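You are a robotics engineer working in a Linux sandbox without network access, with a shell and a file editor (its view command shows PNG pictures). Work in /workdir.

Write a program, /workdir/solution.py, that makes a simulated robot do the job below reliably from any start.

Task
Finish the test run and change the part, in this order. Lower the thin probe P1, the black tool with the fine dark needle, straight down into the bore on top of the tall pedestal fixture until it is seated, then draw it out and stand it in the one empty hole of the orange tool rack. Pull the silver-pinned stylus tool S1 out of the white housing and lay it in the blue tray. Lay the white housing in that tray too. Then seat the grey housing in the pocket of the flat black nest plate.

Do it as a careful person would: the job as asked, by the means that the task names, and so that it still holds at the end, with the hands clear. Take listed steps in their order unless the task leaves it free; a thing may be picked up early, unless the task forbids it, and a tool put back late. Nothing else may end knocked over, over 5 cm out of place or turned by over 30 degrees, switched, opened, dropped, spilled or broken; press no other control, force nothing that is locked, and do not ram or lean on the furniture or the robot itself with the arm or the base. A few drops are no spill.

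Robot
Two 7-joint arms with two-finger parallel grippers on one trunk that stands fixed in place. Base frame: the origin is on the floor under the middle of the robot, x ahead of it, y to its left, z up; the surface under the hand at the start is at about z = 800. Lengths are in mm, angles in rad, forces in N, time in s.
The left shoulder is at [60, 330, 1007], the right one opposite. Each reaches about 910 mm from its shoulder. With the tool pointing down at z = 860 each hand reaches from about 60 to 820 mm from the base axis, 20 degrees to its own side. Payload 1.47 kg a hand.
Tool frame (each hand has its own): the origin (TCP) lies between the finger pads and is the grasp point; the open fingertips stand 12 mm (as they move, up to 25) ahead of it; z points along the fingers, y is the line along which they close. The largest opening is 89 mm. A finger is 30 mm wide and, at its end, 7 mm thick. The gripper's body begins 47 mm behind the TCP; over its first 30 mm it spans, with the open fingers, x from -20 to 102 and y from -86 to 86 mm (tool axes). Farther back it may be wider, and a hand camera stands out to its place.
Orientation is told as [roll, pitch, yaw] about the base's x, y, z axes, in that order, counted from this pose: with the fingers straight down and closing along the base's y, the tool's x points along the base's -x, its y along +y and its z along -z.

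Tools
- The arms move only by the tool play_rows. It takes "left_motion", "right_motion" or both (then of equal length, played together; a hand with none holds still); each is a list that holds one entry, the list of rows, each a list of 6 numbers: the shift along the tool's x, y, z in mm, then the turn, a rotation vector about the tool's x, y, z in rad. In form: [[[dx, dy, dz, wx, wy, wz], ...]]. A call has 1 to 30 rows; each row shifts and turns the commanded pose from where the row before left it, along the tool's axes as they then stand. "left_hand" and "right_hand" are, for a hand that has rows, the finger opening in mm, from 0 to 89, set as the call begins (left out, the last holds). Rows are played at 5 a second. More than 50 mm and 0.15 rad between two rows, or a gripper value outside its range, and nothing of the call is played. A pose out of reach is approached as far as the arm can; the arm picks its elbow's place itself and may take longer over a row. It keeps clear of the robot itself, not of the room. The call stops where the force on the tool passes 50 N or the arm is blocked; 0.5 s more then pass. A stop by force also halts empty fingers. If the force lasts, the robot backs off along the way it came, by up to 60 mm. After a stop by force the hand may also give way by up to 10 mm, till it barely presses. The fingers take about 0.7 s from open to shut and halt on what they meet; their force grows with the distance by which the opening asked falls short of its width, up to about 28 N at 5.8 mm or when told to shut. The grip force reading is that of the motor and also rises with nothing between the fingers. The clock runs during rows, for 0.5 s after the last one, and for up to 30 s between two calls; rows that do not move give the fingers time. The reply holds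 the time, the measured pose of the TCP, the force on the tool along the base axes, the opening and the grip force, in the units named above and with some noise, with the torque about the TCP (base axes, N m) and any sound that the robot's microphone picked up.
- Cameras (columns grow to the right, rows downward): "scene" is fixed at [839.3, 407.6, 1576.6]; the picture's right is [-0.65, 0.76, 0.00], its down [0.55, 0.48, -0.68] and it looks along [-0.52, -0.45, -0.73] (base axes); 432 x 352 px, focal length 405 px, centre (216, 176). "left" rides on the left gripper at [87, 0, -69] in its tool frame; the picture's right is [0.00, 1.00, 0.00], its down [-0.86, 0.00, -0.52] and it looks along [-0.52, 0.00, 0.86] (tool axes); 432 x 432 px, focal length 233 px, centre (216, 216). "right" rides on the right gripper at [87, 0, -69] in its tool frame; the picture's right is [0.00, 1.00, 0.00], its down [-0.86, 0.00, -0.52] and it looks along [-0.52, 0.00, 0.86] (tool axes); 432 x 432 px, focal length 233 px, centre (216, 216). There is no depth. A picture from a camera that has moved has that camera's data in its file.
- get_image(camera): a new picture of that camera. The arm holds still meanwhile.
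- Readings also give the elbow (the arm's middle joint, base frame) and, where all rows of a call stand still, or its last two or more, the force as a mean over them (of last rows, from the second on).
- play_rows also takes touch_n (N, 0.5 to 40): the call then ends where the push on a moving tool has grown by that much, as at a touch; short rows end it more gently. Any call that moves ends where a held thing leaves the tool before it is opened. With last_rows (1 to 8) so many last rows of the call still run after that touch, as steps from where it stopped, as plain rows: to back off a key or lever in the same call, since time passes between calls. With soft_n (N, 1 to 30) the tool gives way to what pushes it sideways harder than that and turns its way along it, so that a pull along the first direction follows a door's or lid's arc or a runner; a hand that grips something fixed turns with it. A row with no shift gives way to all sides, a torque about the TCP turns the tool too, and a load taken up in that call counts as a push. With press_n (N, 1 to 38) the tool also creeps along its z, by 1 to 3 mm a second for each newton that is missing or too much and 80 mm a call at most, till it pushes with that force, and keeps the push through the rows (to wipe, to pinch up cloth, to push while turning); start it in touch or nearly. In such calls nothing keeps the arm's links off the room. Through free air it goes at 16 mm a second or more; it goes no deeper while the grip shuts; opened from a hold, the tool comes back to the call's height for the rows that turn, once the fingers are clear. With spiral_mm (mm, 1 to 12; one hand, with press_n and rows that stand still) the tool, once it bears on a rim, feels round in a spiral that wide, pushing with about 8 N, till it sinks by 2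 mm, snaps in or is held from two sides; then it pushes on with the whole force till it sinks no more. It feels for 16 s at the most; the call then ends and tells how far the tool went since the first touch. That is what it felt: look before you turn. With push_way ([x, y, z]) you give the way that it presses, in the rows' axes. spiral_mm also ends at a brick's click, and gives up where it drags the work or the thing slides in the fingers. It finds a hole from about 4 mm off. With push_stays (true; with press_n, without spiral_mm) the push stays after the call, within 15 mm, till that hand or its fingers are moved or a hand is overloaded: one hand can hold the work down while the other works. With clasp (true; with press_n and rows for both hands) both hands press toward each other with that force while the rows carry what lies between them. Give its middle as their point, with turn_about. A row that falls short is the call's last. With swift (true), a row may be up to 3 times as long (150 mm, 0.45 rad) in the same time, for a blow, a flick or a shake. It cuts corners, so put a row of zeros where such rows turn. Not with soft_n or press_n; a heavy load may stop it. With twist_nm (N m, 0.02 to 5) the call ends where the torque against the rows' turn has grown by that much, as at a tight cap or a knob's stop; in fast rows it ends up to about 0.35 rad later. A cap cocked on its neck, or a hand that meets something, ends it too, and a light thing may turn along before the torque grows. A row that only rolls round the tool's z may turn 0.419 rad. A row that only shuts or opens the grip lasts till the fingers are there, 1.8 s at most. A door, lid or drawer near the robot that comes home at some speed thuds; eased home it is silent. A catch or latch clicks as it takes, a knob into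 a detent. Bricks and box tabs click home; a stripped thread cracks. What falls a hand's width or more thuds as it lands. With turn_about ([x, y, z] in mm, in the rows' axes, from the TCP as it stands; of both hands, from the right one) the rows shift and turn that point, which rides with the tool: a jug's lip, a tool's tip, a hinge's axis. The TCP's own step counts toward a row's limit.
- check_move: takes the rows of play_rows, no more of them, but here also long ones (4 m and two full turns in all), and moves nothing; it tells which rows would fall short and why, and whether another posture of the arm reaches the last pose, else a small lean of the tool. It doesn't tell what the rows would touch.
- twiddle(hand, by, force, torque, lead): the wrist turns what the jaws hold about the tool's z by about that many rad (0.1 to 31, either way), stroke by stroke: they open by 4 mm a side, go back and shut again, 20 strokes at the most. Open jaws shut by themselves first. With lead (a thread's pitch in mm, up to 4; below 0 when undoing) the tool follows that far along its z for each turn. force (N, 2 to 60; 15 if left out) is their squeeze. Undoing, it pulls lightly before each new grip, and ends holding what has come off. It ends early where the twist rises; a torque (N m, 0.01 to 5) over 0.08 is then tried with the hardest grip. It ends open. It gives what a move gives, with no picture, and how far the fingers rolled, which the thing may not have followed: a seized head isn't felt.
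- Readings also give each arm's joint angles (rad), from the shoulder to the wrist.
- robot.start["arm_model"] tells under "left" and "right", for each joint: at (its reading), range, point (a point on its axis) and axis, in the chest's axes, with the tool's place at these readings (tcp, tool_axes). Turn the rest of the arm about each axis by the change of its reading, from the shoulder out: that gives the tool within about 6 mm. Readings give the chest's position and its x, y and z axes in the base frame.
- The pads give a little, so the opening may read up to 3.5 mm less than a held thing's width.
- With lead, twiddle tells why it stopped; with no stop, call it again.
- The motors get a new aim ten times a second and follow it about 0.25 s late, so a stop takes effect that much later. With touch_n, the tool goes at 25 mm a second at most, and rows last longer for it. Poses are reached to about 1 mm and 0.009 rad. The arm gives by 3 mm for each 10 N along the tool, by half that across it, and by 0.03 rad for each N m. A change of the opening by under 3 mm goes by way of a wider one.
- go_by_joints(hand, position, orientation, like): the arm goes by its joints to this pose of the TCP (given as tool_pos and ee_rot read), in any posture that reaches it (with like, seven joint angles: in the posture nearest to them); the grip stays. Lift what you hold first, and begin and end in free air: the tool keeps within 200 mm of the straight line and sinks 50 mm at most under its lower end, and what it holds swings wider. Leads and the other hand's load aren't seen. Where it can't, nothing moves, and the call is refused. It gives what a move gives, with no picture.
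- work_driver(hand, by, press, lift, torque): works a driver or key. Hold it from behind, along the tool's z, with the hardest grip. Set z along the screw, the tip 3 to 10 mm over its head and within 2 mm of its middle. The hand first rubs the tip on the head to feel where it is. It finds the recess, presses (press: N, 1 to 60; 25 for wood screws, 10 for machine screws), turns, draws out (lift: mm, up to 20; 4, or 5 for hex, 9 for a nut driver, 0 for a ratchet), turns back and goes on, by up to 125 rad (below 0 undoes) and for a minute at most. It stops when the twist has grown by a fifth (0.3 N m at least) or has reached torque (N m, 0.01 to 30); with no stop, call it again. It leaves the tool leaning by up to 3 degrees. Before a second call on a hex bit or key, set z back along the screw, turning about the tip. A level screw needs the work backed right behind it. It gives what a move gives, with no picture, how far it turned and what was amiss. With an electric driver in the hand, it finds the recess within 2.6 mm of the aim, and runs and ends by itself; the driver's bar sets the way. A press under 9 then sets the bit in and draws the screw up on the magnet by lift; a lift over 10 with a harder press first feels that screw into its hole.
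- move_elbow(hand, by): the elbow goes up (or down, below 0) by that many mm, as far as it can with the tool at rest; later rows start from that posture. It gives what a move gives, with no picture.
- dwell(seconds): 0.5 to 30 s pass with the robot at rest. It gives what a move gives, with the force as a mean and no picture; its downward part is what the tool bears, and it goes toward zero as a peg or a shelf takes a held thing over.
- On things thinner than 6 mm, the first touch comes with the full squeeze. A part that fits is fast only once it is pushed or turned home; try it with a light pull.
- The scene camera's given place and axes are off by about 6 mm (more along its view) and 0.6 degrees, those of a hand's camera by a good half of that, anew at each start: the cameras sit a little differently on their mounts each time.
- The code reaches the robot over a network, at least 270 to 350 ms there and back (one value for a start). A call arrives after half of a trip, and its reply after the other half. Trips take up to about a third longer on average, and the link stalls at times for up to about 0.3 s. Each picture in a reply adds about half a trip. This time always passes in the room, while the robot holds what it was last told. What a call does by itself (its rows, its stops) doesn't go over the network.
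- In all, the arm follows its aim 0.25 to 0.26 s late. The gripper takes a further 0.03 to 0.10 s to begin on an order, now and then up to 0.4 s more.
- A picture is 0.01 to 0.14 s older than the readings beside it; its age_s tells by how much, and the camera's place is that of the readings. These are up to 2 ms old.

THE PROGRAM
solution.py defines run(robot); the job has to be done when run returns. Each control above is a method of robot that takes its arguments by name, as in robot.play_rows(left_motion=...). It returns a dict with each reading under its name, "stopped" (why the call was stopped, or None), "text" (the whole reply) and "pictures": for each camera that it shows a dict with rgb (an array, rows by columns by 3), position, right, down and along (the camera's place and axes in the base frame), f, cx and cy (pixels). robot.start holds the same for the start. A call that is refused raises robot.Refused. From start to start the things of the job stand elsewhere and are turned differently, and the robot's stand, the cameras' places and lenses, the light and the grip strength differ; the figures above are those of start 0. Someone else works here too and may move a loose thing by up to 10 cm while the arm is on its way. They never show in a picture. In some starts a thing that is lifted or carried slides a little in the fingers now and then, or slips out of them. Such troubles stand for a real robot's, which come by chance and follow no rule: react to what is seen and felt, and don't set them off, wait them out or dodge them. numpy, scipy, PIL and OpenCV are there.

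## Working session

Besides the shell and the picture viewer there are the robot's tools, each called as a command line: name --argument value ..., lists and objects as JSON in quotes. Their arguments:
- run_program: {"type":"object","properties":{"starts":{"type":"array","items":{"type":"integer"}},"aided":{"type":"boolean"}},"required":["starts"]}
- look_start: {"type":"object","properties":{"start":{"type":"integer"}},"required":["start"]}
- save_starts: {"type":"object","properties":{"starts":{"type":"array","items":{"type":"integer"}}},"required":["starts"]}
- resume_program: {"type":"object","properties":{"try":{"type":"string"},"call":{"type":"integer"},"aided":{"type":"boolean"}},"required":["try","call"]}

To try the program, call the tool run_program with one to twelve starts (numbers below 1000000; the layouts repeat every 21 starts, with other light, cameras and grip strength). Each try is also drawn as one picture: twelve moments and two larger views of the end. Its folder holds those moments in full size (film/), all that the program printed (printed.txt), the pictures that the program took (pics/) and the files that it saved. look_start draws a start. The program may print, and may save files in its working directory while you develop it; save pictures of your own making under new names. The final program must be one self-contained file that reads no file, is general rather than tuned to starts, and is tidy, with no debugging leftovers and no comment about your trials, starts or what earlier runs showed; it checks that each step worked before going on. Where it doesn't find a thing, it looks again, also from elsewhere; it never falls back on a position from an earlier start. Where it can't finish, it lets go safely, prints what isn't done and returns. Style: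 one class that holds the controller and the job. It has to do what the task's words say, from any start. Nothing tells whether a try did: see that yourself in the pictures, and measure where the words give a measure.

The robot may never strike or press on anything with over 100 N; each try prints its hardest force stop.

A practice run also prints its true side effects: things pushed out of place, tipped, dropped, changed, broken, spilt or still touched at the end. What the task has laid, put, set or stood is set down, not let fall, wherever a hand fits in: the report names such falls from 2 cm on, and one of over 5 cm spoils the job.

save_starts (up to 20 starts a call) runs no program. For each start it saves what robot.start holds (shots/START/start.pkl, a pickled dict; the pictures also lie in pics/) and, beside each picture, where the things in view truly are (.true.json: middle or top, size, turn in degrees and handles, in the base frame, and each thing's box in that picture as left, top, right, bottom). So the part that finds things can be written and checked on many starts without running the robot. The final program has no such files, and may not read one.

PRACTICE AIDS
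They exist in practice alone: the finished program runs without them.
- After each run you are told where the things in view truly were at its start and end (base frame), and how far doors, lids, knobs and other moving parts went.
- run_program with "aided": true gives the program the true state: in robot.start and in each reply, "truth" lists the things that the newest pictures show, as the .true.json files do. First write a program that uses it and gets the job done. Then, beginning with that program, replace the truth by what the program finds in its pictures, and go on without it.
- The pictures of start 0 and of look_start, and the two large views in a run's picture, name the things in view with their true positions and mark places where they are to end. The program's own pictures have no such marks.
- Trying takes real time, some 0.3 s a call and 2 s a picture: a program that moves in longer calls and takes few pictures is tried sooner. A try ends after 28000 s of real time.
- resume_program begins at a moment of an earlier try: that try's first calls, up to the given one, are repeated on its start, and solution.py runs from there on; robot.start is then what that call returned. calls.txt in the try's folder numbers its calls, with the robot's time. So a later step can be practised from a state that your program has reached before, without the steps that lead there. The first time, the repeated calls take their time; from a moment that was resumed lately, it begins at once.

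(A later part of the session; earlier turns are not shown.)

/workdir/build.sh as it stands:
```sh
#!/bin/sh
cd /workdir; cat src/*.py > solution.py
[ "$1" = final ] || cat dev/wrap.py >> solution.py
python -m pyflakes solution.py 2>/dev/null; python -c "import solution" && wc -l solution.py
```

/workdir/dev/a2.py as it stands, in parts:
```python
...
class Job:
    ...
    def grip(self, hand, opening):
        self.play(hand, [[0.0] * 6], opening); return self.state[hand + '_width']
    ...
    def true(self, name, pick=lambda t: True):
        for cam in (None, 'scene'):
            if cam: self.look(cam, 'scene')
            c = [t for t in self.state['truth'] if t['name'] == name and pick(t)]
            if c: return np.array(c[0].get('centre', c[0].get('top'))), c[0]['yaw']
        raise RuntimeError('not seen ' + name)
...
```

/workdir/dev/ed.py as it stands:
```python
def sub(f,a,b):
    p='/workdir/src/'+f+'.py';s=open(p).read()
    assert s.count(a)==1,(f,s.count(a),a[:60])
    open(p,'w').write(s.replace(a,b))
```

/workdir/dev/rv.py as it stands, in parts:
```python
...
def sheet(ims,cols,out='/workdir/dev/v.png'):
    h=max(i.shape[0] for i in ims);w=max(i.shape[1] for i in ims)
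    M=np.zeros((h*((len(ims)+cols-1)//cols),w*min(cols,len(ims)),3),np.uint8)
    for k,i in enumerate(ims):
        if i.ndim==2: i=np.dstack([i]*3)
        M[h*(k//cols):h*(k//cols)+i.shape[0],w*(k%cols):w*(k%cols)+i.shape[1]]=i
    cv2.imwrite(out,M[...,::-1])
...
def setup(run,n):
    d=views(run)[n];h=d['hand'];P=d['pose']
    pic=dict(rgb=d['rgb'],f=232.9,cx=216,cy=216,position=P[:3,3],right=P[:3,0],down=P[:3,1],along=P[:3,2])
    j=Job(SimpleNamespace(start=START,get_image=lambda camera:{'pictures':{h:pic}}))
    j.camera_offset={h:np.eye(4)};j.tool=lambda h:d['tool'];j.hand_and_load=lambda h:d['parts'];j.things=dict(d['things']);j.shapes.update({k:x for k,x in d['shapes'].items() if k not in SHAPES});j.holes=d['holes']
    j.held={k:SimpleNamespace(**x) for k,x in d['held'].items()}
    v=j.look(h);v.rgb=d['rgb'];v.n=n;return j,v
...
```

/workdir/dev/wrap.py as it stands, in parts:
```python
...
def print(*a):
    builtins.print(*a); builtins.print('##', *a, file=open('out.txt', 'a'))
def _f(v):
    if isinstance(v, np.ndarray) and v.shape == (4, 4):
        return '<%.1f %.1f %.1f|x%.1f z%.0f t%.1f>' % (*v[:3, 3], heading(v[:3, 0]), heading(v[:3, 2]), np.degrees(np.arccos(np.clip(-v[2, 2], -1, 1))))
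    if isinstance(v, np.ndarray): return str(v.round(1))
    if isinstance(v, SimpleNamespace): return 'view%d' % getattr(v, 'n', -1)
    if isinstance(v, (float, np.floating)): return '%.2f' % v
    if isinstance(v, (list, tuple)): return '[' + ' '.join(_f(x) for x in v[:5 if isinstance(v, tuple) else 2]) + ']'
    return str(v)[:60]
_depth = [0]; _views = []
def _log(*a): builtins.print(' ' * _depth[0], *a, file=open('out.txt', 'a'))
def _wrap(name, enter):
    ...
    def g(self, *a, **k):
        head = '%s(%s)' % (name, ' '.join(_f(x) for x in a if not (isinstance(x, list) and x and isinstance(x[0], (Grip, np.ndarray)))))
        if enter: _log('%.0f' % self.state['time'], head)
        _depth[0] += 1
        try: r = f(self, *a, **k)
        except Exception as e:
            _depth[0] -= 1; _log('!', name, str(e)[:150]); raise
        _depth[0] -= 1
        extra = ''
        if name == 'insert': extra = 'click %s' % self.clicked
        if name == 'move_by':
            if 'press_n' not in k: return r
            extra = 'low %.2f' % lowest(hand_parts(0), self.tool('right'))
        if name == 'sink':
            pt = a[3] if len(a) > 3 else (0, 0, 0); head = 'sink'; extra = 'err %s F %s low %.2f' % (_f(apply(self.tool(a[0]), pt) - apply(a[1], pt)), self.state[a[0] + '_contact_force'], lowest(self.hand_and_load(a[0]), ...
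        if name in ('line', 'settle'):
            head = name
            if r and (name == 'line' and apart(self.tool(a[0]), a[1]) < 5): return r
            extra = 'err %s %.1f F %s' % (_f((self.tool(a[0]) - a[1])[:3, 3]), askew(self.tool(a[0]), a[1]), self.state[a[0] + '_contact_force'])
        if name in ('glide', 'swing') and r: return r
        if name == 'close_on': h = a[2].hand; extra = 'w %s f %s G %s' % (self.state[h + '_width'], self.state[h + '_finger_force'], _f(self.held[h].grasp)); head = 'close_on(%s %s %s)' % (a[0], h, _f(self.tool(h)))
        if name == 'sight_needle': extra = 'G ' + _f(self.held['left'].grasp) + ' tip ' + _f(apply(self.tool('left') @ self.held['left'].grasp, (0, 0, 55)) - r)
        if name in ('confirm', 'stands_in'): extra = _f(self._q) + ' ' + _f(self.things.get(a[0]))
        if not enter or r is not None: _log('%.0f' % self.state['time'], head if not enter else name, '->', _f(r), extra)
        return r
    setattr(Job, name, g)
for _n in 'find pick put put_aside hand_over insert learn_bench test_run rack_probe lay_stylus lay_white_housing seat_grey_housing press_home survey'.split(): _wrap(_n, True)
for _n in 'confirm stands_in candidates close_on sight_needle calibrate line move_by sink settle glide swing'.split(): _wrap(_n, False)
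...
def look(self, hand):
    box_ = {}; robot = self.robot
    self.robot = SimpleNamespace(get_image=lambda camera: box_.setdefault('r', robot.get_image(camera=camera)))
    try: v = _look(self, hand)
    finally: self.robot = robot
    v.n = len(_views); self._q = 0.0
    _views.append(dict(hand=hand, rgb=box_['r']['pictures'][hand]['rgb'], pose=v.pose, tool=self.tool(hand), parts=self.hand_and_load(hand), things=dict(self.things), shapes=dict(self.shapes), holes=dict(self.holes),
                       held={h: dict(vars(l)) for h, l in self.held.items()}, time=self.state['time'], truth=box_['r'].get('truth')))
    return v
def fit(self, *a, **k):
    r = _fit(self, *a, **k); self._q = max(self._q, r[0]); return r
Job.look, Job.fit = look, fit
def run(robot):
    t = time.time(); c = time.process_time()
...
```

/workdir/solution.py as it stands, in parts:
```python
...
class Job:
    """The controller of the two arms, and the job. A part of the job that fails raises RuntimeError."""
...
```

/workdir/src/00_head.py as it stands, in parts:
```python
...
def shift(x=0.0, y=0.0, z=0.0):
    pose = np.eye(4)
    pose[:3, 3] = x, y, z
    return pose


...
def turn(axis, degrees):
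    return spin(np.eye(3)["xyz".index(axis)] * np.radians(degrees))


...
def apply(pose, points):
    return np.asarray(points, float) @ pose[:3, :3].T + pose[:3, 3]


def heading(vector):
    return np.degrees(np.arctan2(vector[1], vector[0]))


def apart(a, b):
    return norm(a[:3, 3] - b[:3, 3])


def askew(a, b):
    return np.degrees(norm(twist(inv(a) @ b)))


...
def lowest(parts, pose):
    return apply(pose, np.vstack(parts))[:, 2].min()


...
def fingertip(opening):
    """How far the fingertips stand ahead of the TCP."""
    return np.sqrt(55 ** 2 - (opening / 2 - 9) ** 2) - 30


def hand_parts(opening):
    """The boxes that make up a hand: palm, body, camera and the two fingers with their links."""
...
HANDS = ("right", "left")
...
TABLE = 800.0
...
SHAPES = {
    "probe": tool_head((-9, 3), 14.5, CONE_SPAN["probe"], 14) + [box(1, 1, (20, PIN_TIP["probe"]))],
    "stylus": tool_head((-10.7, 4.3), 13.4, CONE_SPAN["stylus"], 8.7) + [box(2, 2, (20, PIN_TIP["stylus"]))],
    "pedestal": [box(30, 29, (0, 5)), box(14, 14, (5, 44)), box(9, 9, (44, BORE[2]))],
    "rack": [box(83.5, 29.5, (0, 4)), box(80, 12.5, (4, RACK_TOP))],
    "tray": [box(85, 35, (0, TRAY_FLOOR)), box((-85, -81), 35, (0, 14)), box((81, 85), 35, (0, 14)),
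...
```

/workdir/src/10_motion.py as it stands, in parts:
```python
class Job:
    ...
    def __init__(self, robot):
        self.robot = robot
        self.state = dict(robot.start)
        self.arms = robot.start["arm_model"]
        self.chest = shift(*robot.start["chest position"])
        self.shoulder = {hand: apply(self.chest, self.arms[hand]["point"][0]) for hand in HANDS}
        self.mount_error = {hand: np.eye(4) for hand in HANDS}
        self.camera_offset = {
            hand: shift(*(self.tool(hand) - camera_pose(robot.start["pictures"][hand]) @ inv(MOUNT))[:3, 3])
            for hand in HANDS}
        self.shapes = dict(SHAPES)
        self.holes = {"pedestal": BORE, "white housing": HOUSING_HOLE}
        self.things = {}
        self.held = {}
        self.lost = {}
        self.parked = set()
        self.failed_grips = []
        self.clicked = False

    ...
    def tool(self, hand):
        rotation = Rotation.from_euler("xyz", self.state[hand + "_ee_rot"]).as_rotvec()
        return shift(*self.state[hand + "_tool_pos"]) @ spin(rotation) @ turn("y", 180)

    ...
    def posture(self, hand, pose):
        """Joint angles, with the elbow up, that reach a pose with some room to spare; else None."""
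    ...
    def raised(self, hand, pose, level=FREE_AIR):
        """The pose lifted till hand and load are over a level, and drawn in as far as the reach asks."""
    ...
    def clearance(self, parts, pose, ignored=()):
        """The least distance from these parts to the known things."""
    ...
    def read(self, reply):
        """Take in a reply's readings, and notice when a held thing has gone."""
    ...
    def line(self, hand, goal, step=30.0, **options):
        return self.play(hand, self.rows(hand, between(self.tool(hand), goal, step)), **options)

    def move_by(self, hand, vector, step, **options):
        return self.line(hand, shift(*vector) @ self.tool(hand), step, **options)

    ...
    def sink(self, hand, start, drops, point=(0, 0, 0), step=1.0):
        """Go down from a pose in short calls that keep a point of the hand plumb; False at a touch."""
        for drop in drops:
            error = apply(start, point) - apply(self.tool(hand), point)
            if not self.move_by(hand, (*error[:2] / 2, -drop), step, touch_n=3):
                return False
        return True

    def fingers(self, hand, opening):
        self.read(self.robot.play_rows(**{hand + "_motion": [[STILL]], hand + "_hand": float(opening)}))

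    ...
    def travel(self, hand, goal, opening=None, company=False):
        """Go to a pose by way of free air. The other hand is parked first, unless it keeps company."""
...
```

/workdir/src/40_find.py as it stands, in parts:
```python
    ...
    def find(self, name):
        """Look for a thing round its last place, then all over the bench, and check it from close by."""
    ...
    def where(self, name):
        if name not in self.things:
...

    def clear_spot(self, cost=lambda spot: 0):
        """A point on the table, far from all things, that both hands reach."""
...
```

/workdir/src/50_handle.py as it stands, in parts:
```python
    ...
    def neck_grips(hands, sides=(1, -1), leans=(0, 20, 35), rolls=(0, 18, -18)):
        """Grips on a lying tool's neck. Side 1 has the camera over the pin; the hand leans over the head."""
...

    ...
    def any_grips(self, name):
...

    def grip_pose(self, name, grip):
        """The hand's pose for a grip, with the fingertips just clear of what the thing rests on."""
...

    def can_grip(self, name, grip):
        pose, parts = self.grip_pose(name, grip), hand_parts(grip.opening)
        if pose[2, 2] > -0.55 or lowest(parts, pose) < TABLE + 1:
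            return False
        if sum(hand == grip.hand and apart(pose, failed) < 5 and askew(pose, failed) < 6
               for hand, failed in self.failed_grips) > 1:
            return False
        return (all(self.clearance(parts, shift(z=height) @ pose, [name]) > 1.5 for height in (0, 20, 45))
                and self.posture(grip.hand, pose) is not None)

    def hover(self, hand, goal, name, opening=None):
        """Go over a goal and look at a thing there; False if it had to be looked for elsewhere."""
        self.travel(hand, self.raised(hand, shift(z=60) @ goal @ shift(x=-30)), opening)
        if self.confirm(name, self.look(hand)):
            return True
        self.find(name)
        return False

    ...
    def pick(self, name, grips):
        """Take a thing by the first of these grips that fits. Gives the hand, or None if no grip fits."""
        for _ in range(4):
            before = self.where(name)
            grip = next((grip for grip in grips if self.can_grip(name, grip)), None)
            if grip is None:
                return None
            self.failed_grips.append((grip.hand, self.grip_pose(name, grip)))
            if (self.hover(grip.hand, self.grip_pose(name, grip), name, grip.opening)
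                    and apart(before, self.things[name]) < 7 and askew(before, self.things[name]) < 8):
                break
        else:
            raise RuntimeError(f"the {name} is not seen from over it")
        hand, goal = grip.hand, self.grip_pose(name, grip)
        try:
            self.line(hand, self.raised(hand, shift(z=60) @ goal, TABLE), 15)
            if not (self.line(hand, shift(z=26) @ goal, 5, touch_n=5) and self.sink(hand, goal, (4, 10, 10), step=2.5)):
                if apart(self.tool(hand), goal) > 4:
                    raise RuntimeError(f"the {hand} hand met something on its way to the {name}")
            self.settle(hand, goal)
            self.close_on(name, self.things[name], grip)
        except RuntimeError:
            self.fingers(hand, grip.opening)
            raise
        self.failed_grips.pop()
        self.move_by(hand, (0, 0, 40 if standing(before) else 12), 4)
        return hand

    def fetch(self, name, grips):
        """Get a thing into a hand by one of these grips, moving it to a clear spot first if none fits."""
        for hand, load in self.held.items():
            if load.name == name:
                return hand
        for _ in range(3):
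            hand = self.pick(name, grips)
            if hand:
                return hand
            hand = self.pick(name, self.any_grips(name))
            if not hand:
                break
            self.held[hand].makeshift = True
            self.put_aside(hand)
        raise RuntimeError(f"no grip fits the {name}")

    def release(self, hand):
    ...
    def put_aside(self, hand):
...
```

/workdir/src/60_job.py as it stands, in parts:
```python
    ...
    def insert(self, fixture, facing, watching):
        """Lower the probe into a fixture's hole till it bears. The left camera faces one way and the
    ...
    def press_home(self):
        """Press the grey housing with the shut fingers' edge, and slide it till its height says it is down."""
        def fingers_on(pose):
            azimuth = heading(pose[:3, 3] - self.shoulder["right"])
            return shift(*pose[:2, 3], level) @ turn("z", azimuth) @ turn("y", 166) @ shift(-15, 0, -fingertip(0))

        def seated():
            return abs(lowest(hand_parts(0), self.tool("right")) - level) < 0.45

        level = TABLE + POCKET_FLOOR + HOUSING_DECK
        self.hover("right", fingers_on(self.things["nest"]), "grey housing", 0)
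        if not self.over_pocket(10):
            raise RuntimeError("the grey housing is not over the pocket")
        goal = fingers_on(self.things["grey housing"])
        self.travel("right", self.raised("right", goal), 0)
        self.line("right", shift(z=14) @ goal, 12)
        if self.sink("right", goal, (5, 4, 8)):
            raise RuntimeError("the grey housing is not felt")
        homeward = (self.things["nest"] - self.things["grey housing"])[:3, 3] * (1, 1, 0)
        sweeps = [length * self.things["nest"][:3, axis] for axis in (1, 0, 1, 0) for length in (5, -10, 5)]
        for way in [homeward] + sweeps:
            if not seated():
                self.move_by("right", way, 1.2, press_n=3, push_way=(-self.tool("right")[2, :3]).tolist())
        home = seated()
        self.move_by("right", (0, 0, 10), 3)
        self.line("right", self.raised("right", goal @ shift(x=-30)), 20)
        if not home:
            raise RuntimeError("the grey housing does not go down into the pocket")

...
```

View /workdir/dev/v.png

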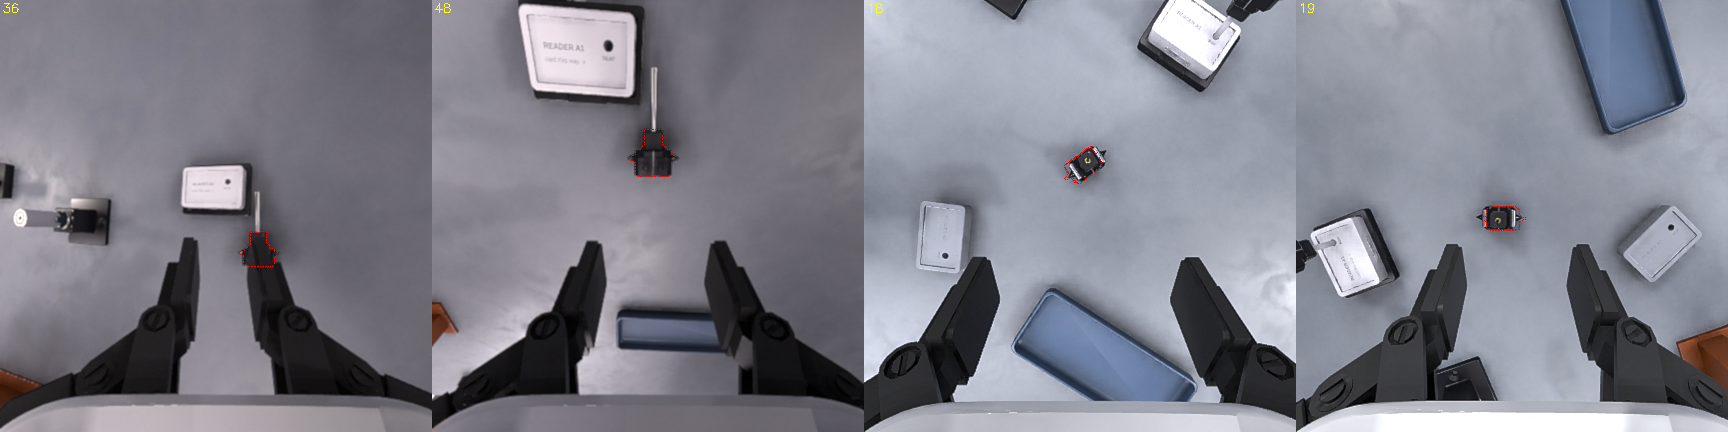

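```bash
cd /workdir && cat > /tmp/e.py <<'E'
import sys; sys.path.insert(0,'dev')
from ed import sub
sub('50_handle','''        self.travel(hand, self.raised(hand, shift(z=60) @ goal @ shift(x=-30)), opening)
''','''        over = self.raised(hand, shift(z=60) @ goal @ shift(x=-30))
        self.travel(hand, over @ shift(y=(inv(over) @ goal)[1, 3]), opening)
''')
sub('50_handle','''    def can_grip(self, name, grip):
        pose, parts = self.grip_pose(name, grip), hand_parts(grip.opening)
        if pose[2, 2] > -0.55 or lowest(parts, pose) < TABLE + 1:
            return False
        if sum(hand == grip.hand and apart(pose, failed) < 5 and askew(pose, failed) < 6
               for hand, failed in self.failed_grips) > 1:
            return False
        return (all(self.clearance(parts, shift(z=height) @ pose, [name]) > 1.5 for height in (0, 20, 45))
                and self.posture(grip.hand, pose) is not None)
''','''    def can_reach(self, hand, pose, opening, name):
        """Whether a hand can come down to a pose at a thing, and has not failed there twice."""
        parts = hand_parts(opening)
        if pose[2, 2] > -0.55 or lowest(parts, pose) < TABLE + 1:
            return False
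        if sum(apart(pose, failed) < 5 and askew(pose, failed) < 6 for failed in self.failed_poses) > 1:
            return False
        return (all(self.clearance(parts, shift(z=height) @ pose, [name]) > 1.5 for height in (0, 20, 45))
                and self.posture(hand, pose) is not None)
''')
sub('50_handle','''            grip = next((grip for grip in grips if self.can_grip(name, grip)), None)
            if grip is None:
                return None
            self.failed_grips.append((grip.hand, self.grip_pose(name, grip)))
''','''            grip = next((grip for grip in grips
                         if self.can_reach(grip.hand, self.grip_pose(name, grip), grip.opening, name)), None)
            if grip is None:
                return None
            self.failed_poses.append(self.grip_pose(name, grip))
''')
sub('50_handle','''            self.fingers(hand, grip.opening)
            raise
        self.failed_grips.pop()
''','''            self.misses += 1
            self.fingers(hand, grip.opening)
            raise
        self.failed_poses, self.misses = [], 0
''')
sub('50_handle','''    def fetch(self, name, grips):
        """Get a thing into a hand by one of these grips, moving it to a clear spot first if none fits."""
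        for hand, load in self.held.items():
            if load.name == name:
                return hand
        for _ in range(3):
            hand = self.pick(name, grips)
            if hand:
                return hand
            hand = self.pick(name, self.any_grips(name))
            if not hand:
                break
            self.held[hand].makeshift = True
            self.put_aside(hand)
        raise RuntimeError(f"no grip fits the {name}")
''','''    def touch_pose(self, hand, point, lean=14, swing=0):
        """The pose in which the shut fingertips bear on a point with their edge."""
        azimuth = heading(point - self.shoulder[hand]) + swing
        return shift(*point) @ turn("z", azimuth) @ turn("y", 180 - lean) @ shift(-12, 0, -fingertip(0))

    def touch_down(self, hand, goal, name):
        self.travel(hand, self.raised(hand, shift(z=50) @ goal), 0)
        self.line(hand, self.raised(hand, shift(z=40) @ goal, TABLE), 12)
        if self.line(hand, shift(z=14) @ goal, 5, touch_n=4) and self.sink(hand, goal, (5, 4, 8, 7)):
            raise RuntimeError(f"the {name} is not felt")

    def slide(self, hand, way):
        self.move_by(hand, way, 1.2, press_n=3, push_way=(-self.tool(hand)[2, :3]).tolist())

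    def drag_clear(self, name):
        """Drag a thing toward the open, under the shut fingertips."""
        def room(way):
            places = [shift(*way * share) @ pose for share in (0.15, 0.5, 1)]
            gaps = [min(self.clearance(SHAPES[name], place, [name]), 60) for place in places]
            return np.sqrt(gaps).sum() - apart(places[-1], spot) / 40

        pose, spot, self.misses = self.where(name), self.clear_spot(), 0
        top = np.append(pose[:2, 3], apply(pose, np.vstack(SHAPES[name]))[:, 2].max())
        way = max((apply(turn("z", angle), (35, 0, 0)) for angle in range(0, 360, 15)), key=room)
        for lean, swing, hand in product((4, 25, 50), (0, 45, -45, 90, -90, 135, -135, 180), HANDS):
            goal = self.touch_pose(hand, top, lean, swing)
            if self.can_reach(hand, goal, 0, name) and self.can_reach(hand, shift(*way) @ goal, 0, name):
                break
        else:
            self.find(name)
            raise RuntimeError(f"no hand gets at the {name}")
        self.failed_poses.append(goal)
        self.lost[name] = self.things.pop(name)
        self.touch_down(hand, goal, name)
        self.slide(hand, way)
        self.move_by(hand, (0, 0, 10), 3)

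    def fetch(self, name, grips):
        """Get a thing into a hand by one of these grips; if none fits or holds, move it into the open first."""
        for hand, load in self.held.items():
            if load.name == name:
                return hand
        if self.misses > 2:
            self.drag_clear(name)
        for _ in range(5):
            hand = self.pick(name, grips)
            if hand:
                return hand
            hand = self.pick(name, self.any_grips(name))
            if hand:
                self.held[hand].makeshift = True
                self.put_aside(hand)
            else:
                self.drag_clear(name)
        raise RuntimeError(f"no grip fits the {name}")
''')
sub('10_motion','''        self.failed_grips = []
''','''        self.failed_poses = []
        self.misses = 0
''') if 'self.failed_grips = []' in open('src/10_motion.py').read() else sub('00_head','''        self.failed_grips = []
''','''        self.failed_poses = []
        self.misses = 0
''')
sub('60_job','''        def fingers_on(pose):
            azimuth = heading(pose[:3, 3] - self.shoulder["right"])
            return shift(*pose[:2, 3], level) @ turn("z", azimuth) @ turn("y", 166) @ shift(-15, 0, -fingertip(0))
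''','''        def fingers_on(name):
            return self.touch_pose("right", np.append(self.things[name][:2, 3], level))
''')
sub('60_job','''fingers_on(self.things["nest"])''','''fingers_on("nest")''')
sub('60_job','''        goal = fingers_on(self.things["grey housing"])
        self.travel("right", self.raised("right", goal), 0)
        self.line("right", shift(z=14) @ goal, 12)
        if self.sink("right", goal, (5, 4, 8)):
            raise RuntimeError("the grey housing is not felt")
''','''        goal = fingers_on("grey housing")
        self.touch_down("right", goal, "grey housing")
''')
sub('60_job','''                self.move_by("right", way, 1.2, press_n=3, push_way=(-self.tool("right")[2, :3]).tolist())
''','''                self.slide("right", way)
''')
E
python /tmp/e.py && ./build.sh && cat > dev/t12.py <<'E'
import sys; sys.path.insert(0,'/workdir/dev')
from rv import *
from collections import Counter
from multiprocessing import Pool
j,v=setup('029_start9',31)
del j.hand_and_load, j.tool
def one(seed):
    r=np.random.default_rng(seed)
    while True:
        x,y=r.uniform(170,950),r.uniform(-450,450)
        up=r.random()<.15
        p=shift(x,y,809 if up else 810)@turn('z',r.uniform(0,360))@(np.eye(4) if up else turn('y',90))
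        j.things.pop('probe',None)
        if j.clearance(SHAPES['probe'],p)>0.3: break
    j.things['probe']=p
    ok=lambda gs:any(j.can_reach(g.hand,j.grip_pose('probe',g),g.opening,'probe') for g in gs)
    if ok(j.neck_grips(['right'],sides=[1],leans=[0])): k='direct'
    elif ok(j.any_grips('probe')): k='relay'
    else:
        top=np.append(p[:2,3],apply(p,np.vstack(SHAPES['probe']))[:,2].max())
        k='drag' if any(j.can_reach(h,j.touch_pose(h,top,l,s),0,'probe') for l,s,h in product((4,25,50),(0,45,-45,90,-90,135,-135,180),HANDS)) else 'none'
    return k,x,y,up
if __name__=='__main__':
    R=Pool(os.cpu_count()).map(one,range(900))
    print(Counter((k,u) for k,x,y,u in R))
    im=np.full((800,900,3),255,np.uint8)
    for n,p in j.things.items():
        for part in j.shapes[n]:
            q=apply(p,part);cv2.fillConvexPoly(im,cv2.convexHull(np.c_[450-q[:,1],950-q[:,0]].astype(np.int32)),(200,200,200))
    for k,x,y,u in R: cv2.circle(im,(int(450-y),int(950-x)),5,dict(direct=(0,180,0),relay=(0,0,255),drag=(255,160,0),none=(255,0,0))[k],1 if u else -1)
    sheet([im],1)
E
nproc; time OMP_NUM_THREADS=1 python dev/t12.py
```

```text
1237 solution.py
2
Counter({('direct', False): 397, ('relay', False): 232, ('none', False): 115, ('relay', True): 108, ('drag', True): 19, ('none', True): 15, ('drag', False): 14})
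real	4m22.504s
user	6m8.572s
sys	0m0.259s
```

View /workdir/dev/v.png

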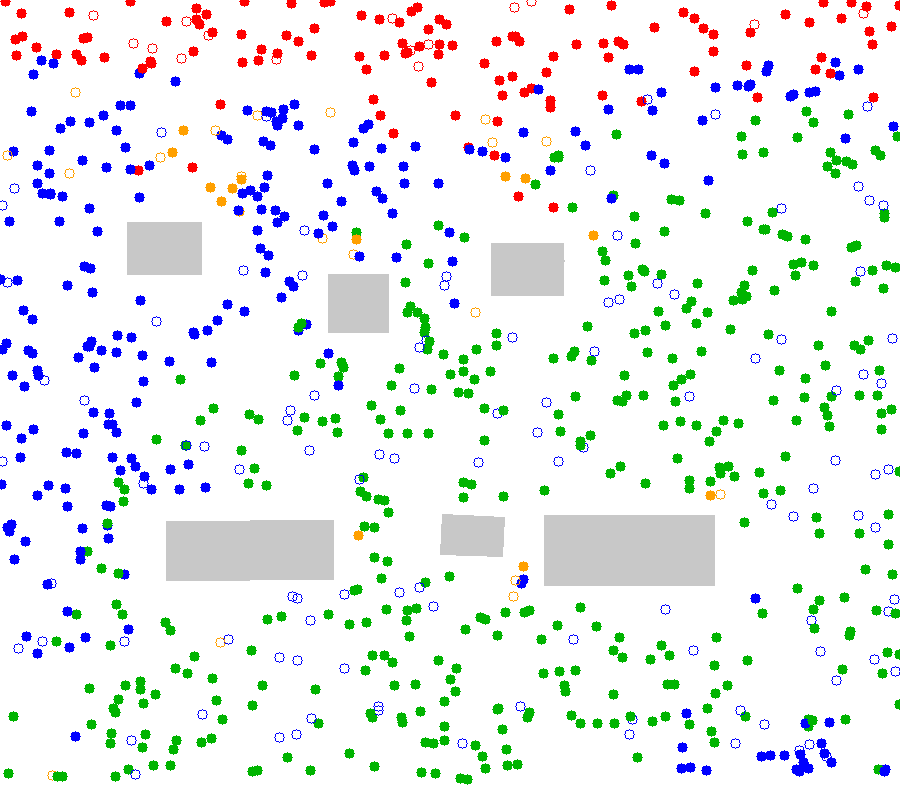

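```bash
cd /workdir && python - <<'E'
import sys; sys.path.insert(0,'dev')
from ed import sub
sub('50_handle','product((4, 25, 50), (0, 45, -45, 90, -90, 135, -135, 180), HANDS)','product((4, 20, 36, 52), (0, 25, -25, 55, -55, 90, -90, 135, -135), HANDS)')
E
sed -i "s/'find pick put put_aside/'drag_clear find pick put put_aside/; s/extra = 'low %.2f' % lowest(hand_parts(0), self.tool('right'))/extra = 'low %.2f' % lowest(hand_parts(0), self.tool(a[0]))/" dev/wrap.py
python - <<'E'
s=open('/workdir/dev/wrap.py').read()
s=s.replace("""            _depth[0] -= 1; _log('!', name, str(e)[:150]); raise""","""            _depth[0] -= 1
            if not getattr(e, 'told', 0): _log('!', name, str(e)[:150], 'w', self.state['right_width'], self.state['left_width'])
            e.told = 1
            raise""")
s=s.replace("""    v.n = len(_views); self._q = 0.0
""","""    v.n = len(_views); self._q = 0.0
    for t in box_['r'].get('truth') or []:
        c = np.array(t.get('centre', (0, 0, 0)), float)
        k = t['name'] + str(t.get('size'))[:0]
        if k in _TRACK and not any(norm(c - o) < 3 for o in _seen.setdefault(k, [])) and _TRACK[k] not in [l.name for l in self.held.values()]:
            _seen[k].append(c)
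            if self.state['time'] > 100: _log('   TRUE', k, c, [b for a, b in t.items() if a not in ('box', 'size', 'handles', 'name', 'centre')])
""")
s=s.replace("_depth = [0];","_seen = {}; _TRACK = TRACKNAMES\n_depth = [0];")
import json,glob
names={t['name'] for f in glob.glob('/workdir/shots/0/pics/*.true.json') for t in (lambda d:d if isinstance(d,list) else d.get('things',d))(json.load(open(f)))}
print(names)
open('/workdir/dev/wrap.py','w').write(s)
E
head -c 900 shots/0/pics/*scene.true.json
```

```text
{'thin probe tool', 'pedestal fixture', 'nest plate pocket', 'nest plate', 'stylus tool', 'reader housing', 'blue parts tray', 'thick probe tool', 'tool rack', 'pedestal fixture bore', 'key tool', 'left tool rack hole', 'parts tray'}
{"time_s": 0.0, "things": [{"name": "thin probe tool", "centre": [597.0, 17.0, 810.0], "size": [41.0, 20.0, 64.0], "yaw": -164.0, "tilt": 90, "foot_top_z": [800.0, 820.0], "box": [129, 261, 159, 279]}, {"name": "pedestal fixture bore", "top": [647.0, 91.0, 850.0], "size": [4.0, 4.0], "yaw": -90.0}, {"name": "left tool rack hole", "top": [400.0, 254.0, 804.0], "size": [5.0, 5.0], "yaw": -90.0}, {"name": "stylus tool", "centre": [689.0, -94.0, 843.0], "size": [39.0, 21.0, 69.0], "yaw": -84.0, "tilt": 0, "foot_top_z": [809.0, 878.0], "box": [61, 249, 79, 271]}, {"name": "blue parts tray", "top": [400.0, -180.0, 803.0], "size": [160.0, 60.0], "yaw": -90.0}, {"name": "reader housing", "centre": [684.0, -78.0, 814.0], "size": [62.0, 40.0, 15.0], "yaw": -90.0, "tilt": 0, "foot_top_z": [807.0, 821.0], "box": [67, 258, 101, 290]}, {"name": "reader housing", "centre": [299.0, 135.0, 807.0], "size"
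```

```bash
cd /workdir && sed -i "s/TRACKNAMES/{'thin probe tool': 'probe', 'stylus tool': 'stylus', 'reader housing': 'x'}/" dev/wrap.py && python - <<'E'
s=open('/workdir/dev/wrap.py').read()
s=s.replace("and _TRACK[k] not in [l.name for l in self.held.values()]","and not self.held")
open('/workdir/dev/wrap.py','w').write(s)
E
cat > dev/stress.py <<'E'

# ---------------- practice only: let go of loads on the way ----------------
_play, _glide = Job.play, Job.glide
_S = SimpleNamespace(on=False, rng=None, left={'probe': 3, 'stylus': 1, 'white housing': 1, 'grey housing': 1}, p={'probe': .5, 'stylus': .8, 'white housing': .6, 'grey housing': .6})
def glide(self, hand, goal):
    if _S.rng is None: _S.rng = np.random.default_rng(int(self.robot.start['pictures']['left']['rgb'].sum()))
    n = self.held[hand].name if hand in self.held else None
    _S.on = bool(n and _S.left[n] and _S.rng.random() < _S.p[n] * (0.5 if n == 'probe' and hand == 'right' else 1))
    try: return _glide(self, hand, goal)
    finally: _S.on = False
def play(self, hand, rows, **o):
    if _S.on:
        _S.on = False; l = self.held[hand]; _S.left[l.name] -= 1
        k = int(_S.rng.integers(0, len(rows)))
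        _play(self, hand, rows[:k])
        _log('FORCED DROP', l.name, _f(self.tool(hand) @ l.grasp))
        self.read(self.robot.play_rows(**{hand + '_motion': [rows[k:k + 2]], hand + '_hand': float(l.width + 14)}))
        self.fingers(hand, l.squeeze); self.fingers(hand, l.squeeze)
        rows = rows[k + 2:]
    return _play(self, hand, rows, **o)
Job.glide, Job.play = glide, play
E
./build.sh && cat dev/stress.py >> solution.py
```

```text
1247 solution.py
```

run_program --starts '[9,14,15,16,18,21]' --aided true

```text
start 9: the program ran to its end; ended at 1021 s after 566 calls; force stops 0; side effects: none; picture: runs/030_start9/film.png
truly, at the start (base frame, mm): thin probe tool middle [597.0, 17.0, 810.0], turned -164.0 degrees; pedestal fixture bore top [647.0, 91.0, 850.0], turned -90.0 degrees; left tool rack hole top [400.0, 254.0, 804.0], turned -90.0 degrees; stylus tool middle [689.0, -94.0, 843.0], turned -84.0 degrees; blue parts tray top [400.0, -180.0, 803.0], turned -90.0 degrees; reader housing middle [684.0, -77.0, 814.0], turned -90.0 degrees; reader housing middle [416.0, -22.0, 807.0], turned 88.0 degrees; nest plate pocket top [684.0, -77.0, 807.0], turned -90.0 degrees; stylus tool middle [400.0, 146.0, 838.0], turned -90.0 degrees; thick probe tool middle [400.0, 199.0, 837.0], turned -90.0 degrees; tool rack middle [400.0, 200.0, 820.0], turned -90.0 degrees; parts tray middle [400.0, -180.0, 807.0], turned -90.0 degrees; pedestal fixture middle [647.0, 91.0, 841.0], turned -90.0 degrees; key tool middle [700.0, 294.0, 850.0], turned -90.0 degrees
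truly, at the end (base frame, mm): thin probe tool middle [400.0, 254.0, 837.0], turned -45.0 degrees; pedestal fixture bore top [647.0, 91.0, 850.0], turned -90.0 degrees; left tool rack hole top [400.0, 254.0, 804.0], turned -90.0 degrees; stylus tool middle [399.0, -218.0, 814.0], turned 1.0 degrees; blue parts tray top [400.0, -180.0, 803.0], turned -90.0 degrees; reader housing middle [398.0, -143.0, 811.0], turned 90.0 degrees; reader housing middle [685.0, -77.0, 814.0], turned 90.0 degrees; nest plate pocket top [685.0, -77.0, 807.0], turned -90.0 degrees; memory card middle [268.0, -590.0, 820.0], turned -90.0 degrees; memory card middle [240.0, -590.0, 820.0], turned -90.0 degrees; thick probe tool middle [400.0, 199.0, 837.0], turned -90.0 degrees; memory card middle [212.0, -590.0, 820.0], turned -90.0 degrees; card stand middle [240.0, -590.0, 807.0], turned -90.0 degrees; tool rack middle [400.0, 200.0, 820.0], turned -90.0 degrees; stylus tool middle [400.0, 146.0, 838.0], turned -90.0 degrees; first block dowel pin middle [290.0, -700.0, 825.0], slid to 0.0 (shut 0.0, open 12.0)
truly, parts that move: slotted core turns from 0 (shut) to 90 (open) degrees: 0 at the start, 0 to 0 on the way, 0 at the end; tester power key slides from 0 (shut) to 2 (open) mm: -0 at the start, -0 to -0 on the way, -0 at the end; tester anvil slides from 0 (shut) to 5 (open) mm: -0 at the start, -0 to -0 on the way, -0 at the end; scale power key slides from 0 (shut) to 1 (open) mm: -0 at the start, -0 to -0 on the way, -0 at the end; first block dowel pin slides from 0 (shut) to 12 (open) mm: 0 at the start, 0 to 0 on the way, 0 at the end
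While seating probe P1 in the pedestal's bore: the probe slipped out of the fingers
While seating probe P1 in the pedestal's bore: the probe slipped out of the fingers
While seating probe P1 in the pedestal's bore: the probe slipped out of the fingers
While seating probe P1 in the pedestal's bore: the probe slipped out of the fingers
While seating probe P1 in the pedestal's bore: the probe is not in the right hand
While seating probe P1 in the pedestal's bore: the probe slipped out of the fingers
While standing P1 in the rack: the probe slipped out of the fingers
While laying stylus S1 in the tray: the stylus slipped out of the fingers
While seating the grey housing in the nest plate: the grey housing slipped out of the fingers
The job is done.

start 14: the program ran to its end; ended at 953 s after 538 calls; force stops 0; side effects: none; picture: runs/030_start14/film.png
truly, at the start (base frame, mm): thin probe tool middle [597.0, -33.0, 810.0], turned -164.0 degrees; pedestal fixture bore top [647.0, 41.0, 850.0], turned -90.0 degrees; left tool rack hole top [400.0, 204.0, 804.0], turned -90.0 degrees; stylus tool middle [689.0, -144.0, 843.0], turned -84.0 degrees; blue parts tray top [400.0, -230.0, 803.0], turned -90.0 degrees; reader housing middle [684.0, -128.0, 814.0], turned -90.0 degrees; reader housing middle [233.0, 85.0, 807.0], turned -70.0 degrees; nest plate pocket top [684.0, -128.0, 807.0], turned -90.0 degrees; thick probe tool middle [400.0, 149.0, 837.0], turned -90.0 degrees; stylus tool middle [400.0, 96.0, 838.0], turned -90.0 degrees; parts tray middle [400.0, -230.0, 807.0], turned -90.0 degrees; tool rack middle [400.0, 150.0, 820.0], turned -90.0 degrees; nest plate middle [684.0, -128.0, 805.0], turned -90.0 degrees; pedestal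 fixture middle [647.0, 41.0, 841.0], turned -90.0 degrees; key tool middle [700.0, 244.0, 850.0], turned -90.0 degrees
truly, at the end (base frame, mm): thin probe tool middle [400.0, 204.0, 837.0], turned -45.0 degrees; pedestal fixture bore top [647.0, 42.0, 850.0], turned -90.0 degrees; left tool rack hole top [400.0, 204.0, 804.0], turned -90.0 degrees; stylus tool middle [399.0, -273.0, 814.0], turned 179.0 degrees; blue parts tray top [399.0, -230.0, 803.0], turned -89.0 degrees; reader housing middle [398.0, -193.0, 811.0], turned 91.0 degrees; reader housing middle [683.0, -127.0, 814.0], turned 90.0 degrees; nest plate pocket top [684.0, -128.0, 807.0], turned -90.0 degrees; memory card middle [268.0, -640.0, 820.0], turned -90.0 degrees; parts tray middle [399.0, -230.0, 807.0], turned -89.0 degrees; memory card middle [240.0, -640.0, 820.0], turned -90.0 degrees; memory card middle [212.0, -640.0, 820.0], turned -90.0 degrees; card stand middle [240.0, -640.0, 807.0], turned -90.0 degrees; thick probe tool middle [400.0, 149.0, 837.0], turned -90.0 degrees; hex peg middle [410.0, 715.0, 834.0], turned -90.0 degrees; tool rack middle [400.0, 150.0, 820.0], turned -90.0 degrees
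truly, parts that move: slotted core turns from 0 (shut) to 90 (open) degrees: 0 at the start, 0 to 0 on the way, 0 at the end
While seating probe P1 in the pedestal's bore: the probe slipped out of the fingers
While seating probe P1 in the pedestal's bore: the probe is not in the left hand
While seating probe P1 in the pedestal's bore: the probe is not in the left hand
While seating probe P1 in the pedestal's bore: the probe slipped out of the fingers
While laying stylus S1 in the tray: the stylus slipped out of the fingers
While laying stylus S1 in the tray: the stylus is not in the right hand
While laying stylus S1 in the tray: the stylus is not in the right hand
While laying stylus S1 in the tray: the stylus is not in the right hand
While laying the white housing in the tray: the white housing slipped out of the fingers
While seating the grey housing in the nest plate: the grey housing slipped out of the fingers
The job is done.

start 15: the program ran to its end; ended at 987 s after 545 calls; force stops 0; side effects: none; picture: runs/030_start15/film.png
truly, at the start (base frame, mm): thin probe tool middle [597.0, 67.0, 810.0], turned -164.0 degrees; pedestal fixture bore top [647.0, 141.0, 850.0], turned -90.0 degrees; left tool rack hole top [400.0, 304.0, 804.0], turned -90.0 degrees; stylus tool middle [689.0, -44.0, 843.0], turned -84.0 degrees; blue parts tray top [400.0, -130.0, 803.0], turned -90.0 degrees; reader housing middle [684.0, -28.0, 814.0], turned -90.0 degrees; reader housing middle [272.0, 131.0, 807.0], turned -143.0 degrees; nest plate pocket top [684.0, -28.0, 807.0], turned -90.0 degrees; stylus tool middle [400.0, 196.0, 838.0], turned -90.0 degrees; thick probe tool middle [400.0, 249.0, 837.0], turned -90.0 degrees; parts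 tray middle [400.0, -130.0, 807.0], turned -90.0 degrees; tool rack middle [400.0, 250.0, 820.0], turned -90.0 degrees; pedestal fixture middle [647.0, 141.0, 841.0], turned -90.0 degrees; nest plate middle [684.0, -28.0, 805.0], turned -90.0 degrees
truly, at the end (base frame, mm): thin probe tool middle [400.0, 303.0, 837.0], turned 135.0 degrees; pedestal fixture bore top [647.0, 141.0, 850.0], turned -90.0 degrees; left tool rack hole top [400.0, 303.0, 804.0], turned -90.0 degrees; stylus tool middle [391.0, -169.0, 814.0], turned 179.0 degrees; blue parts tray top [393.0, -129.0, 803.0], turned -92.0 degrees; reader housing middle [395.0, -93.0, 811.0], turned 88.0 degrees; reader housing middle [680.0, -27.0, 814.0], turned 89.0 degrees; nest plate pocket top [681.0, -27.0, 807.0], turned -90.0 degrees; memory card middle [268.0, -540.0, 820.0], turned -90.0 degrees; thick probe tool middle [400.0, 248.0, 837.0], turned -90.0 degrees; memory card middle [240.0, -540.0, 820.0], turned -90.0 degrees; memory card middle [212.0, -540.0, 820.0], turned -90.0 degrees; card stand middle [240.0, -540.0, 807.0], turned -90.0 degrees; tool rack middle [400.0, 249.0, 820.0], turned -90.0 degrees; stylus tool middle [400.0, 195.0, 838.0], turned -90.0 degrees; first block dowel pin middle [290.0, -650.0, 825.0], slid to 0.0 (shut 0.0, open 12.0)
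truly, parts that move: slotted core turns from 0 (shut) to 90 (open) degrees: 0 at the start, 0 to 0 on the way, 0 at the end; tester power key slides from 0 (shut) to 2 (open) mm: -0 at the start, -0 to -0 on the way, -0 at the end; tester anvil slides from 0 (shut) to 5 (open) mm: -0 at the start, -0 to -0 on the way, -0 at the end; first block dowel pin slides from 0 (shut) to 12 (open) mm: 0 at the start, 0 to 0 on the way, 0 at the end
While seating probe P1 in the pedestal's bore: the probe slipped out of the fingers
While seating probe P1 in the pedestal's bore: the probe slipped out of the fingers
While laying stylus S1 in the tray: the stylus is not in the left hand
While laying stylus S1 in the tray: the stylus slipped out of the fingers
While laying the white housing in the tray: the white housing slipped out of the fingers
While seating the grey housing in the nest plate: the grey housing slipped out of the fingers
The job is done.

start 16: the program ran to its end; ended at 714 s after 410 calls; force stops 0; side effects: none; picture: runs/030_start16/film.png
truly, at the start (base frame, mm): thin probe tool middle [597.0, -33.0, 810.0], turned -164.0 degrees; pedestal fixture bore top [647.0, 41.0, 850.0], turned -90.0 degrees; left tool rack hole top [400.0, 204.0, 804.0], turned -90.0 degrees; stylus tool middle [689.0, -144.0, 843.0], turned -84.0 degrees; blue parts tray top [400.0, -230.0, 803.0], turned -90.0 degrees; reader housing middle [684.0, -128.0, 814.0], turned -90.0 degrees; reader housing middle [296.0, 140.0, 807.0], turned 23.0 degrees; nest plate pocket top [684.0, -128.0, 807.0], turned -90.0 degrees; thick probe tool middle [400.0, 149.0, 837.0], turned -90.0 degrees; stylus tool middle [400.0, 96.0, 838.0], turned -90.0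 degrees; tool rack middle [400.0, 150.0, 820.0], turned -90.0 degrees; parts tray middle [400.0, -230.0, 807.0], turned -90.0 degrees; pedestal fixture middle [647.0, 41.0, 841.0], turned -90.0 degrees; key tool middle [700.0, 244.0, 850.0], turned -90.0 degrees; rotary fixture middle [700.0, 234.0, 820.0], turned -90.0 degrees
truly, at the end (base frame, mm): thin probe tool middle [400.0, 204.0, 837.0], turned -45.0 degrees; pedestal fixture bore top [646.0, 41.0, 850.0], turned -90.0 degrees; left tool rack hole top [400.0, 204.0, 804.0], turned -90.0 degrees; stylus tool middle [400.0, -269.0, 814.0], turned 179.0 degrees; blue parts tray top [400.0, -230.0, 803.0], turned -90.0 degrees; reader housing middle [400.0, -192.0, 811.0], turned 89.0 degrees; reader housing middle [684.0, -128.0, 814.0], turned 89.0 degrees; nest plate pocket top [684.0, -127.0, 807.0], turned -90.0 degrees; memory card middle [268.0, -640.0, 820.0], turned -90.0 degrees; parts tray middle [400.0, -230.0, 807.0], turned -90.0 degrees; memory card middle [240.0, -640.0, 820.0], turned -90.0 degrees; memory card middle [212.0, -640.0, 820.0], turned -90.0 degrees; card stand middle [240.0, -640.0, 807.0], turned -90.0 degrees; thick probe tool middle [400.0, 149.0, 837.0], turned -90.0 degrees; hex peg middle [410.0, 715.0, 834.0], turned -90.0 degrees; check weight middle [260.0, 710.0, 835.0], turned -90.0 degrees
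truly, parts that move: slotted core turns from 0 (shut) to 90 (open) degrees: 0 at the start, 0 to 0 on the way, 0 at the end
While laying stylus S1 in the tray: the stylus is not seen from over it
While laying stylus S1 in the tray: the stylus slipped out of the fingers
While laying the white housing in the tray: the white housing slipped out of the fingers
While seating the grey housing in the nest plate: the grey housing slipped out of the fingers
The job is done.

start 18: the program ran to its end; ended at 790 s after 463 calls; force stops 0; side effects: none; picture: runs/030_start18/film.png
truly, at the start (base frame, mm): thin probe tool middle [597.0, 67.0, 810.0], turned -164.0 degrees; pedestal fixture bore top [647.0, 141.0, 850.0], turned -90.0 degrees; left tool rack hole top [400.0, 304.0, 804.0], turned -90.0 degrees; stylus tool middle [689.0, -44.0, 843.0], turned -84.0 degrees; blue parts tray top [400.0, -130.0, 803.0], turned -90.0 degrees; reader housing middle [684.0, -28.0, 814.0], turned -90.0 degrees; reader housing middle [198.0, 93.0, 807.0], turned 32.0 degrees; nest plate pocket top [684.0, -28.0, 807.0], turned -90.0 degrees; parts tray middle [400.0, -130.0, 807.0], turned -90.0 degrees; stylus tool middle [400.0, 196.0, 838.0], turned -90.0 degrees; thick probe tool middle [400.0, 249.0, 837.0], turned -90.0 degrees; tool rack middle [400.0, 250.0, 820.0], turned -90.0 degrees; nest plate middle [684.0, -28.0, 805.0], turned -90.0 degrees; pedestal fixture middle [647.0, 141.0, 841.0], turned -90.0 degrees
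truly, at the end (base frame, mm): thin probe tool middle [400.0, 304.0, 837.0], turned 135.0 degrees; pedestal fixture bore top [646.0, 141.0, 850.0], turned -90.0 degrees; left tool rack hole top [400.0, 304.0, 804.0], turned -90.0 degrees; stylus tool middle [397.0, -169.0, 814.0], turned 180.0 degrees; blue parts tray top [397.0, -130.0, 803.0], turned -89.0 degrees; reader housing middle [396.0, -92.0, 811.0], turned 91.0 degrees; reader housing middle [685.0, -27.0, 814.0], turned 90.0 degrees; nest plate pocket top [685.0, -27.0, 807.0], turned -90.0 degrees; memory card middle [268.0, -540.0, 820.0], turned -90.0 degrees; thick probe tool middle [400.0, 249.0, 837.0], turned -90.0 degrees; memory card middle [240.0, -540.0, 820.0], turned -90.0 degrees; memory card middle [212.0, -540.0, 820.0], turned -90.0 degrees; card stand middle [240.0, -540.0, 807.0], turned -90.0 degrees; tool rack middle [400.0, 250.0, 820.0], turned -90.0 degrees; stylus tool middle [400.0, 196.0, 838.0], turned -90.0 degrees; first block dowel pin middle [290.0, -650.0, 825.0], slid to 0.0 (shut 0.0, open 12.0)
truly, parts that move: slotted core turns from 0 (shut) to 90 (open) degrees: 0 at the start, 0 to 0 on the way, 0 at the end; first block dowel pin slides from 0 (shut) to 12 (open) mm: 0 at the start, 0 to 0 on the way, 0 at the end
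While seating probe P1 in the pedestal's bore: the probe slipped out of the fingers
While laying stylus S1 in the tray: the stylus slipped out of the fingers
While laying stylus S1 in the tray: the stylus slipped out of the fingers
While laying the white housing in the tray: the white housing slipped out of the fingers
While seating the grey housing in the nest plate: the grey housing is not in the right hand
While seating the grey housing in the nest plate: the grey housing slipped out of the fingers
The job is done.

start 21: the program ran to its end; ended at 884 s after 479 calls; force stops 0; side effects: none; picture: runs/030_start21/film.png
truly, at the start (base frame, mm): thin probe tool middle [597.0, 17.0, 810.0], turned -164.0 degrees; pedestal fixture bore top [647.0, 91.0, 850.0], turned -90.0 degrees; left tool rack hole top [400.0, 254.0, 804.0], turned -90.0 degrees; stylus tool middle [689.0, -94.0, 843.0], turned -84.0 degrees; blue parts tray top [400.0, -180.0, 803.0], turned -90.0 degrees; reader housing middle [684.0, -77.0, 814.0], turned -90.0 degrees; reader housing middle [299.0, 135.0, 807.0], turned 172.0 degrees; nest plate pocket top [684.0, -77.0, 807.0], turned -90.0 degrees; parts tray middle [400.0, -180.0, 807.0], turned -90.0 degrees; stylus tool middle [400.0, 146.0, 838.0], turned -90.0 degrees; thick probe tool middle [400.0, 199.0, 837.0], turned -90.0 degrees; tool rack middle [400.0, 200.0, 820.0], turned -90.0 degrees
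truly, at the end (base frame, mm): thin probe tool middle [628.0, 66.0, 882.0], turned -79.0 degrees; pedestal fixture bore top [628.0, 67.0, 850.0], turned -64.0 degrees; left tool rack hole top [400.0, 254.0, 804.0], turned -90.0 degrees; stylus tool middle [689.0, -94.0, 843.0], turned -84.0 degrees; blue parts tray top [400.0, -180.0, 803.0], turned -90.0 degrees; reader housing middle [684.0, -77.0, 814.0], turned -90.0 degrees; reader housing middle [299.0, 135.0, 807.0], turned 172.0 degrees; nest plate pocket top [684.0, -77.0, 807.0], turned -90.0 degrees; memory card middle [268.0, -590.0, 820.0], turned -90.0 degrees; memory card middle [240.0, -590.0, 820.0], turned -90.0 degrees; thick probe tool middle [400.0, 199.0, 837.0], turned -90.0 degrees; memory card middle [212.0, -590.0, 820.0], turned -90.0 degrees; card stand middle [240.0, -590.0, 807.0], turned -90.0 degrees; tool rack middle [400.0, 200.0, 820.0], turned -90.0 degrees; stylus tool middle [400.0, 146.0, 838.0], turned -90.0 degrees; first block dowel pin middle [290.0, -700.0, 825.0], slid to 0.0 (shut 0.0, open 12.0)
truly, parts that move: slotted core turns from 0 (shut) to 90 (open) degrees: 0 at the start, 0 to 0 on the way, 0 at the end; first block dowel pin slides from 0 (shut) to 12 (open) mm: 0 at the start, 0 to 0 on the way, 0 at the end
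While seating probe P1 in the pedestal's bore: the right hand met something on its way to the probe
While seating probe P1 in the pedestal's bore: the pedestal's hole is not seen
While seating probe P1 in the pedestal's bore: the probe slipped out of the fingers
While seating probe P1 in the pedestal's bore: the probe is not in the right hand
While seating probe P1 in the pedestal's bore: the probe is not in the right hand
While seating probe P1 in the pedestal's bore: the probe is not in the right hand
While seating probe P1 in the pedestal's bore: the probe is not in the right hand
While seating probe P1 in the pedestal's bore: the right hand met something on its way to the probe
While seating probe P1 in the pedestal's bore: the probe is not felt
While seating probe P1 in the pedestal's bore: the probe is not seen from over it
Not done: seating probe P1 in the pedestal's bore; standing P1 in the rack; laying stylus S1 in the tray; laying the white housing in the tray; seating the grey housing in the nest plate
```

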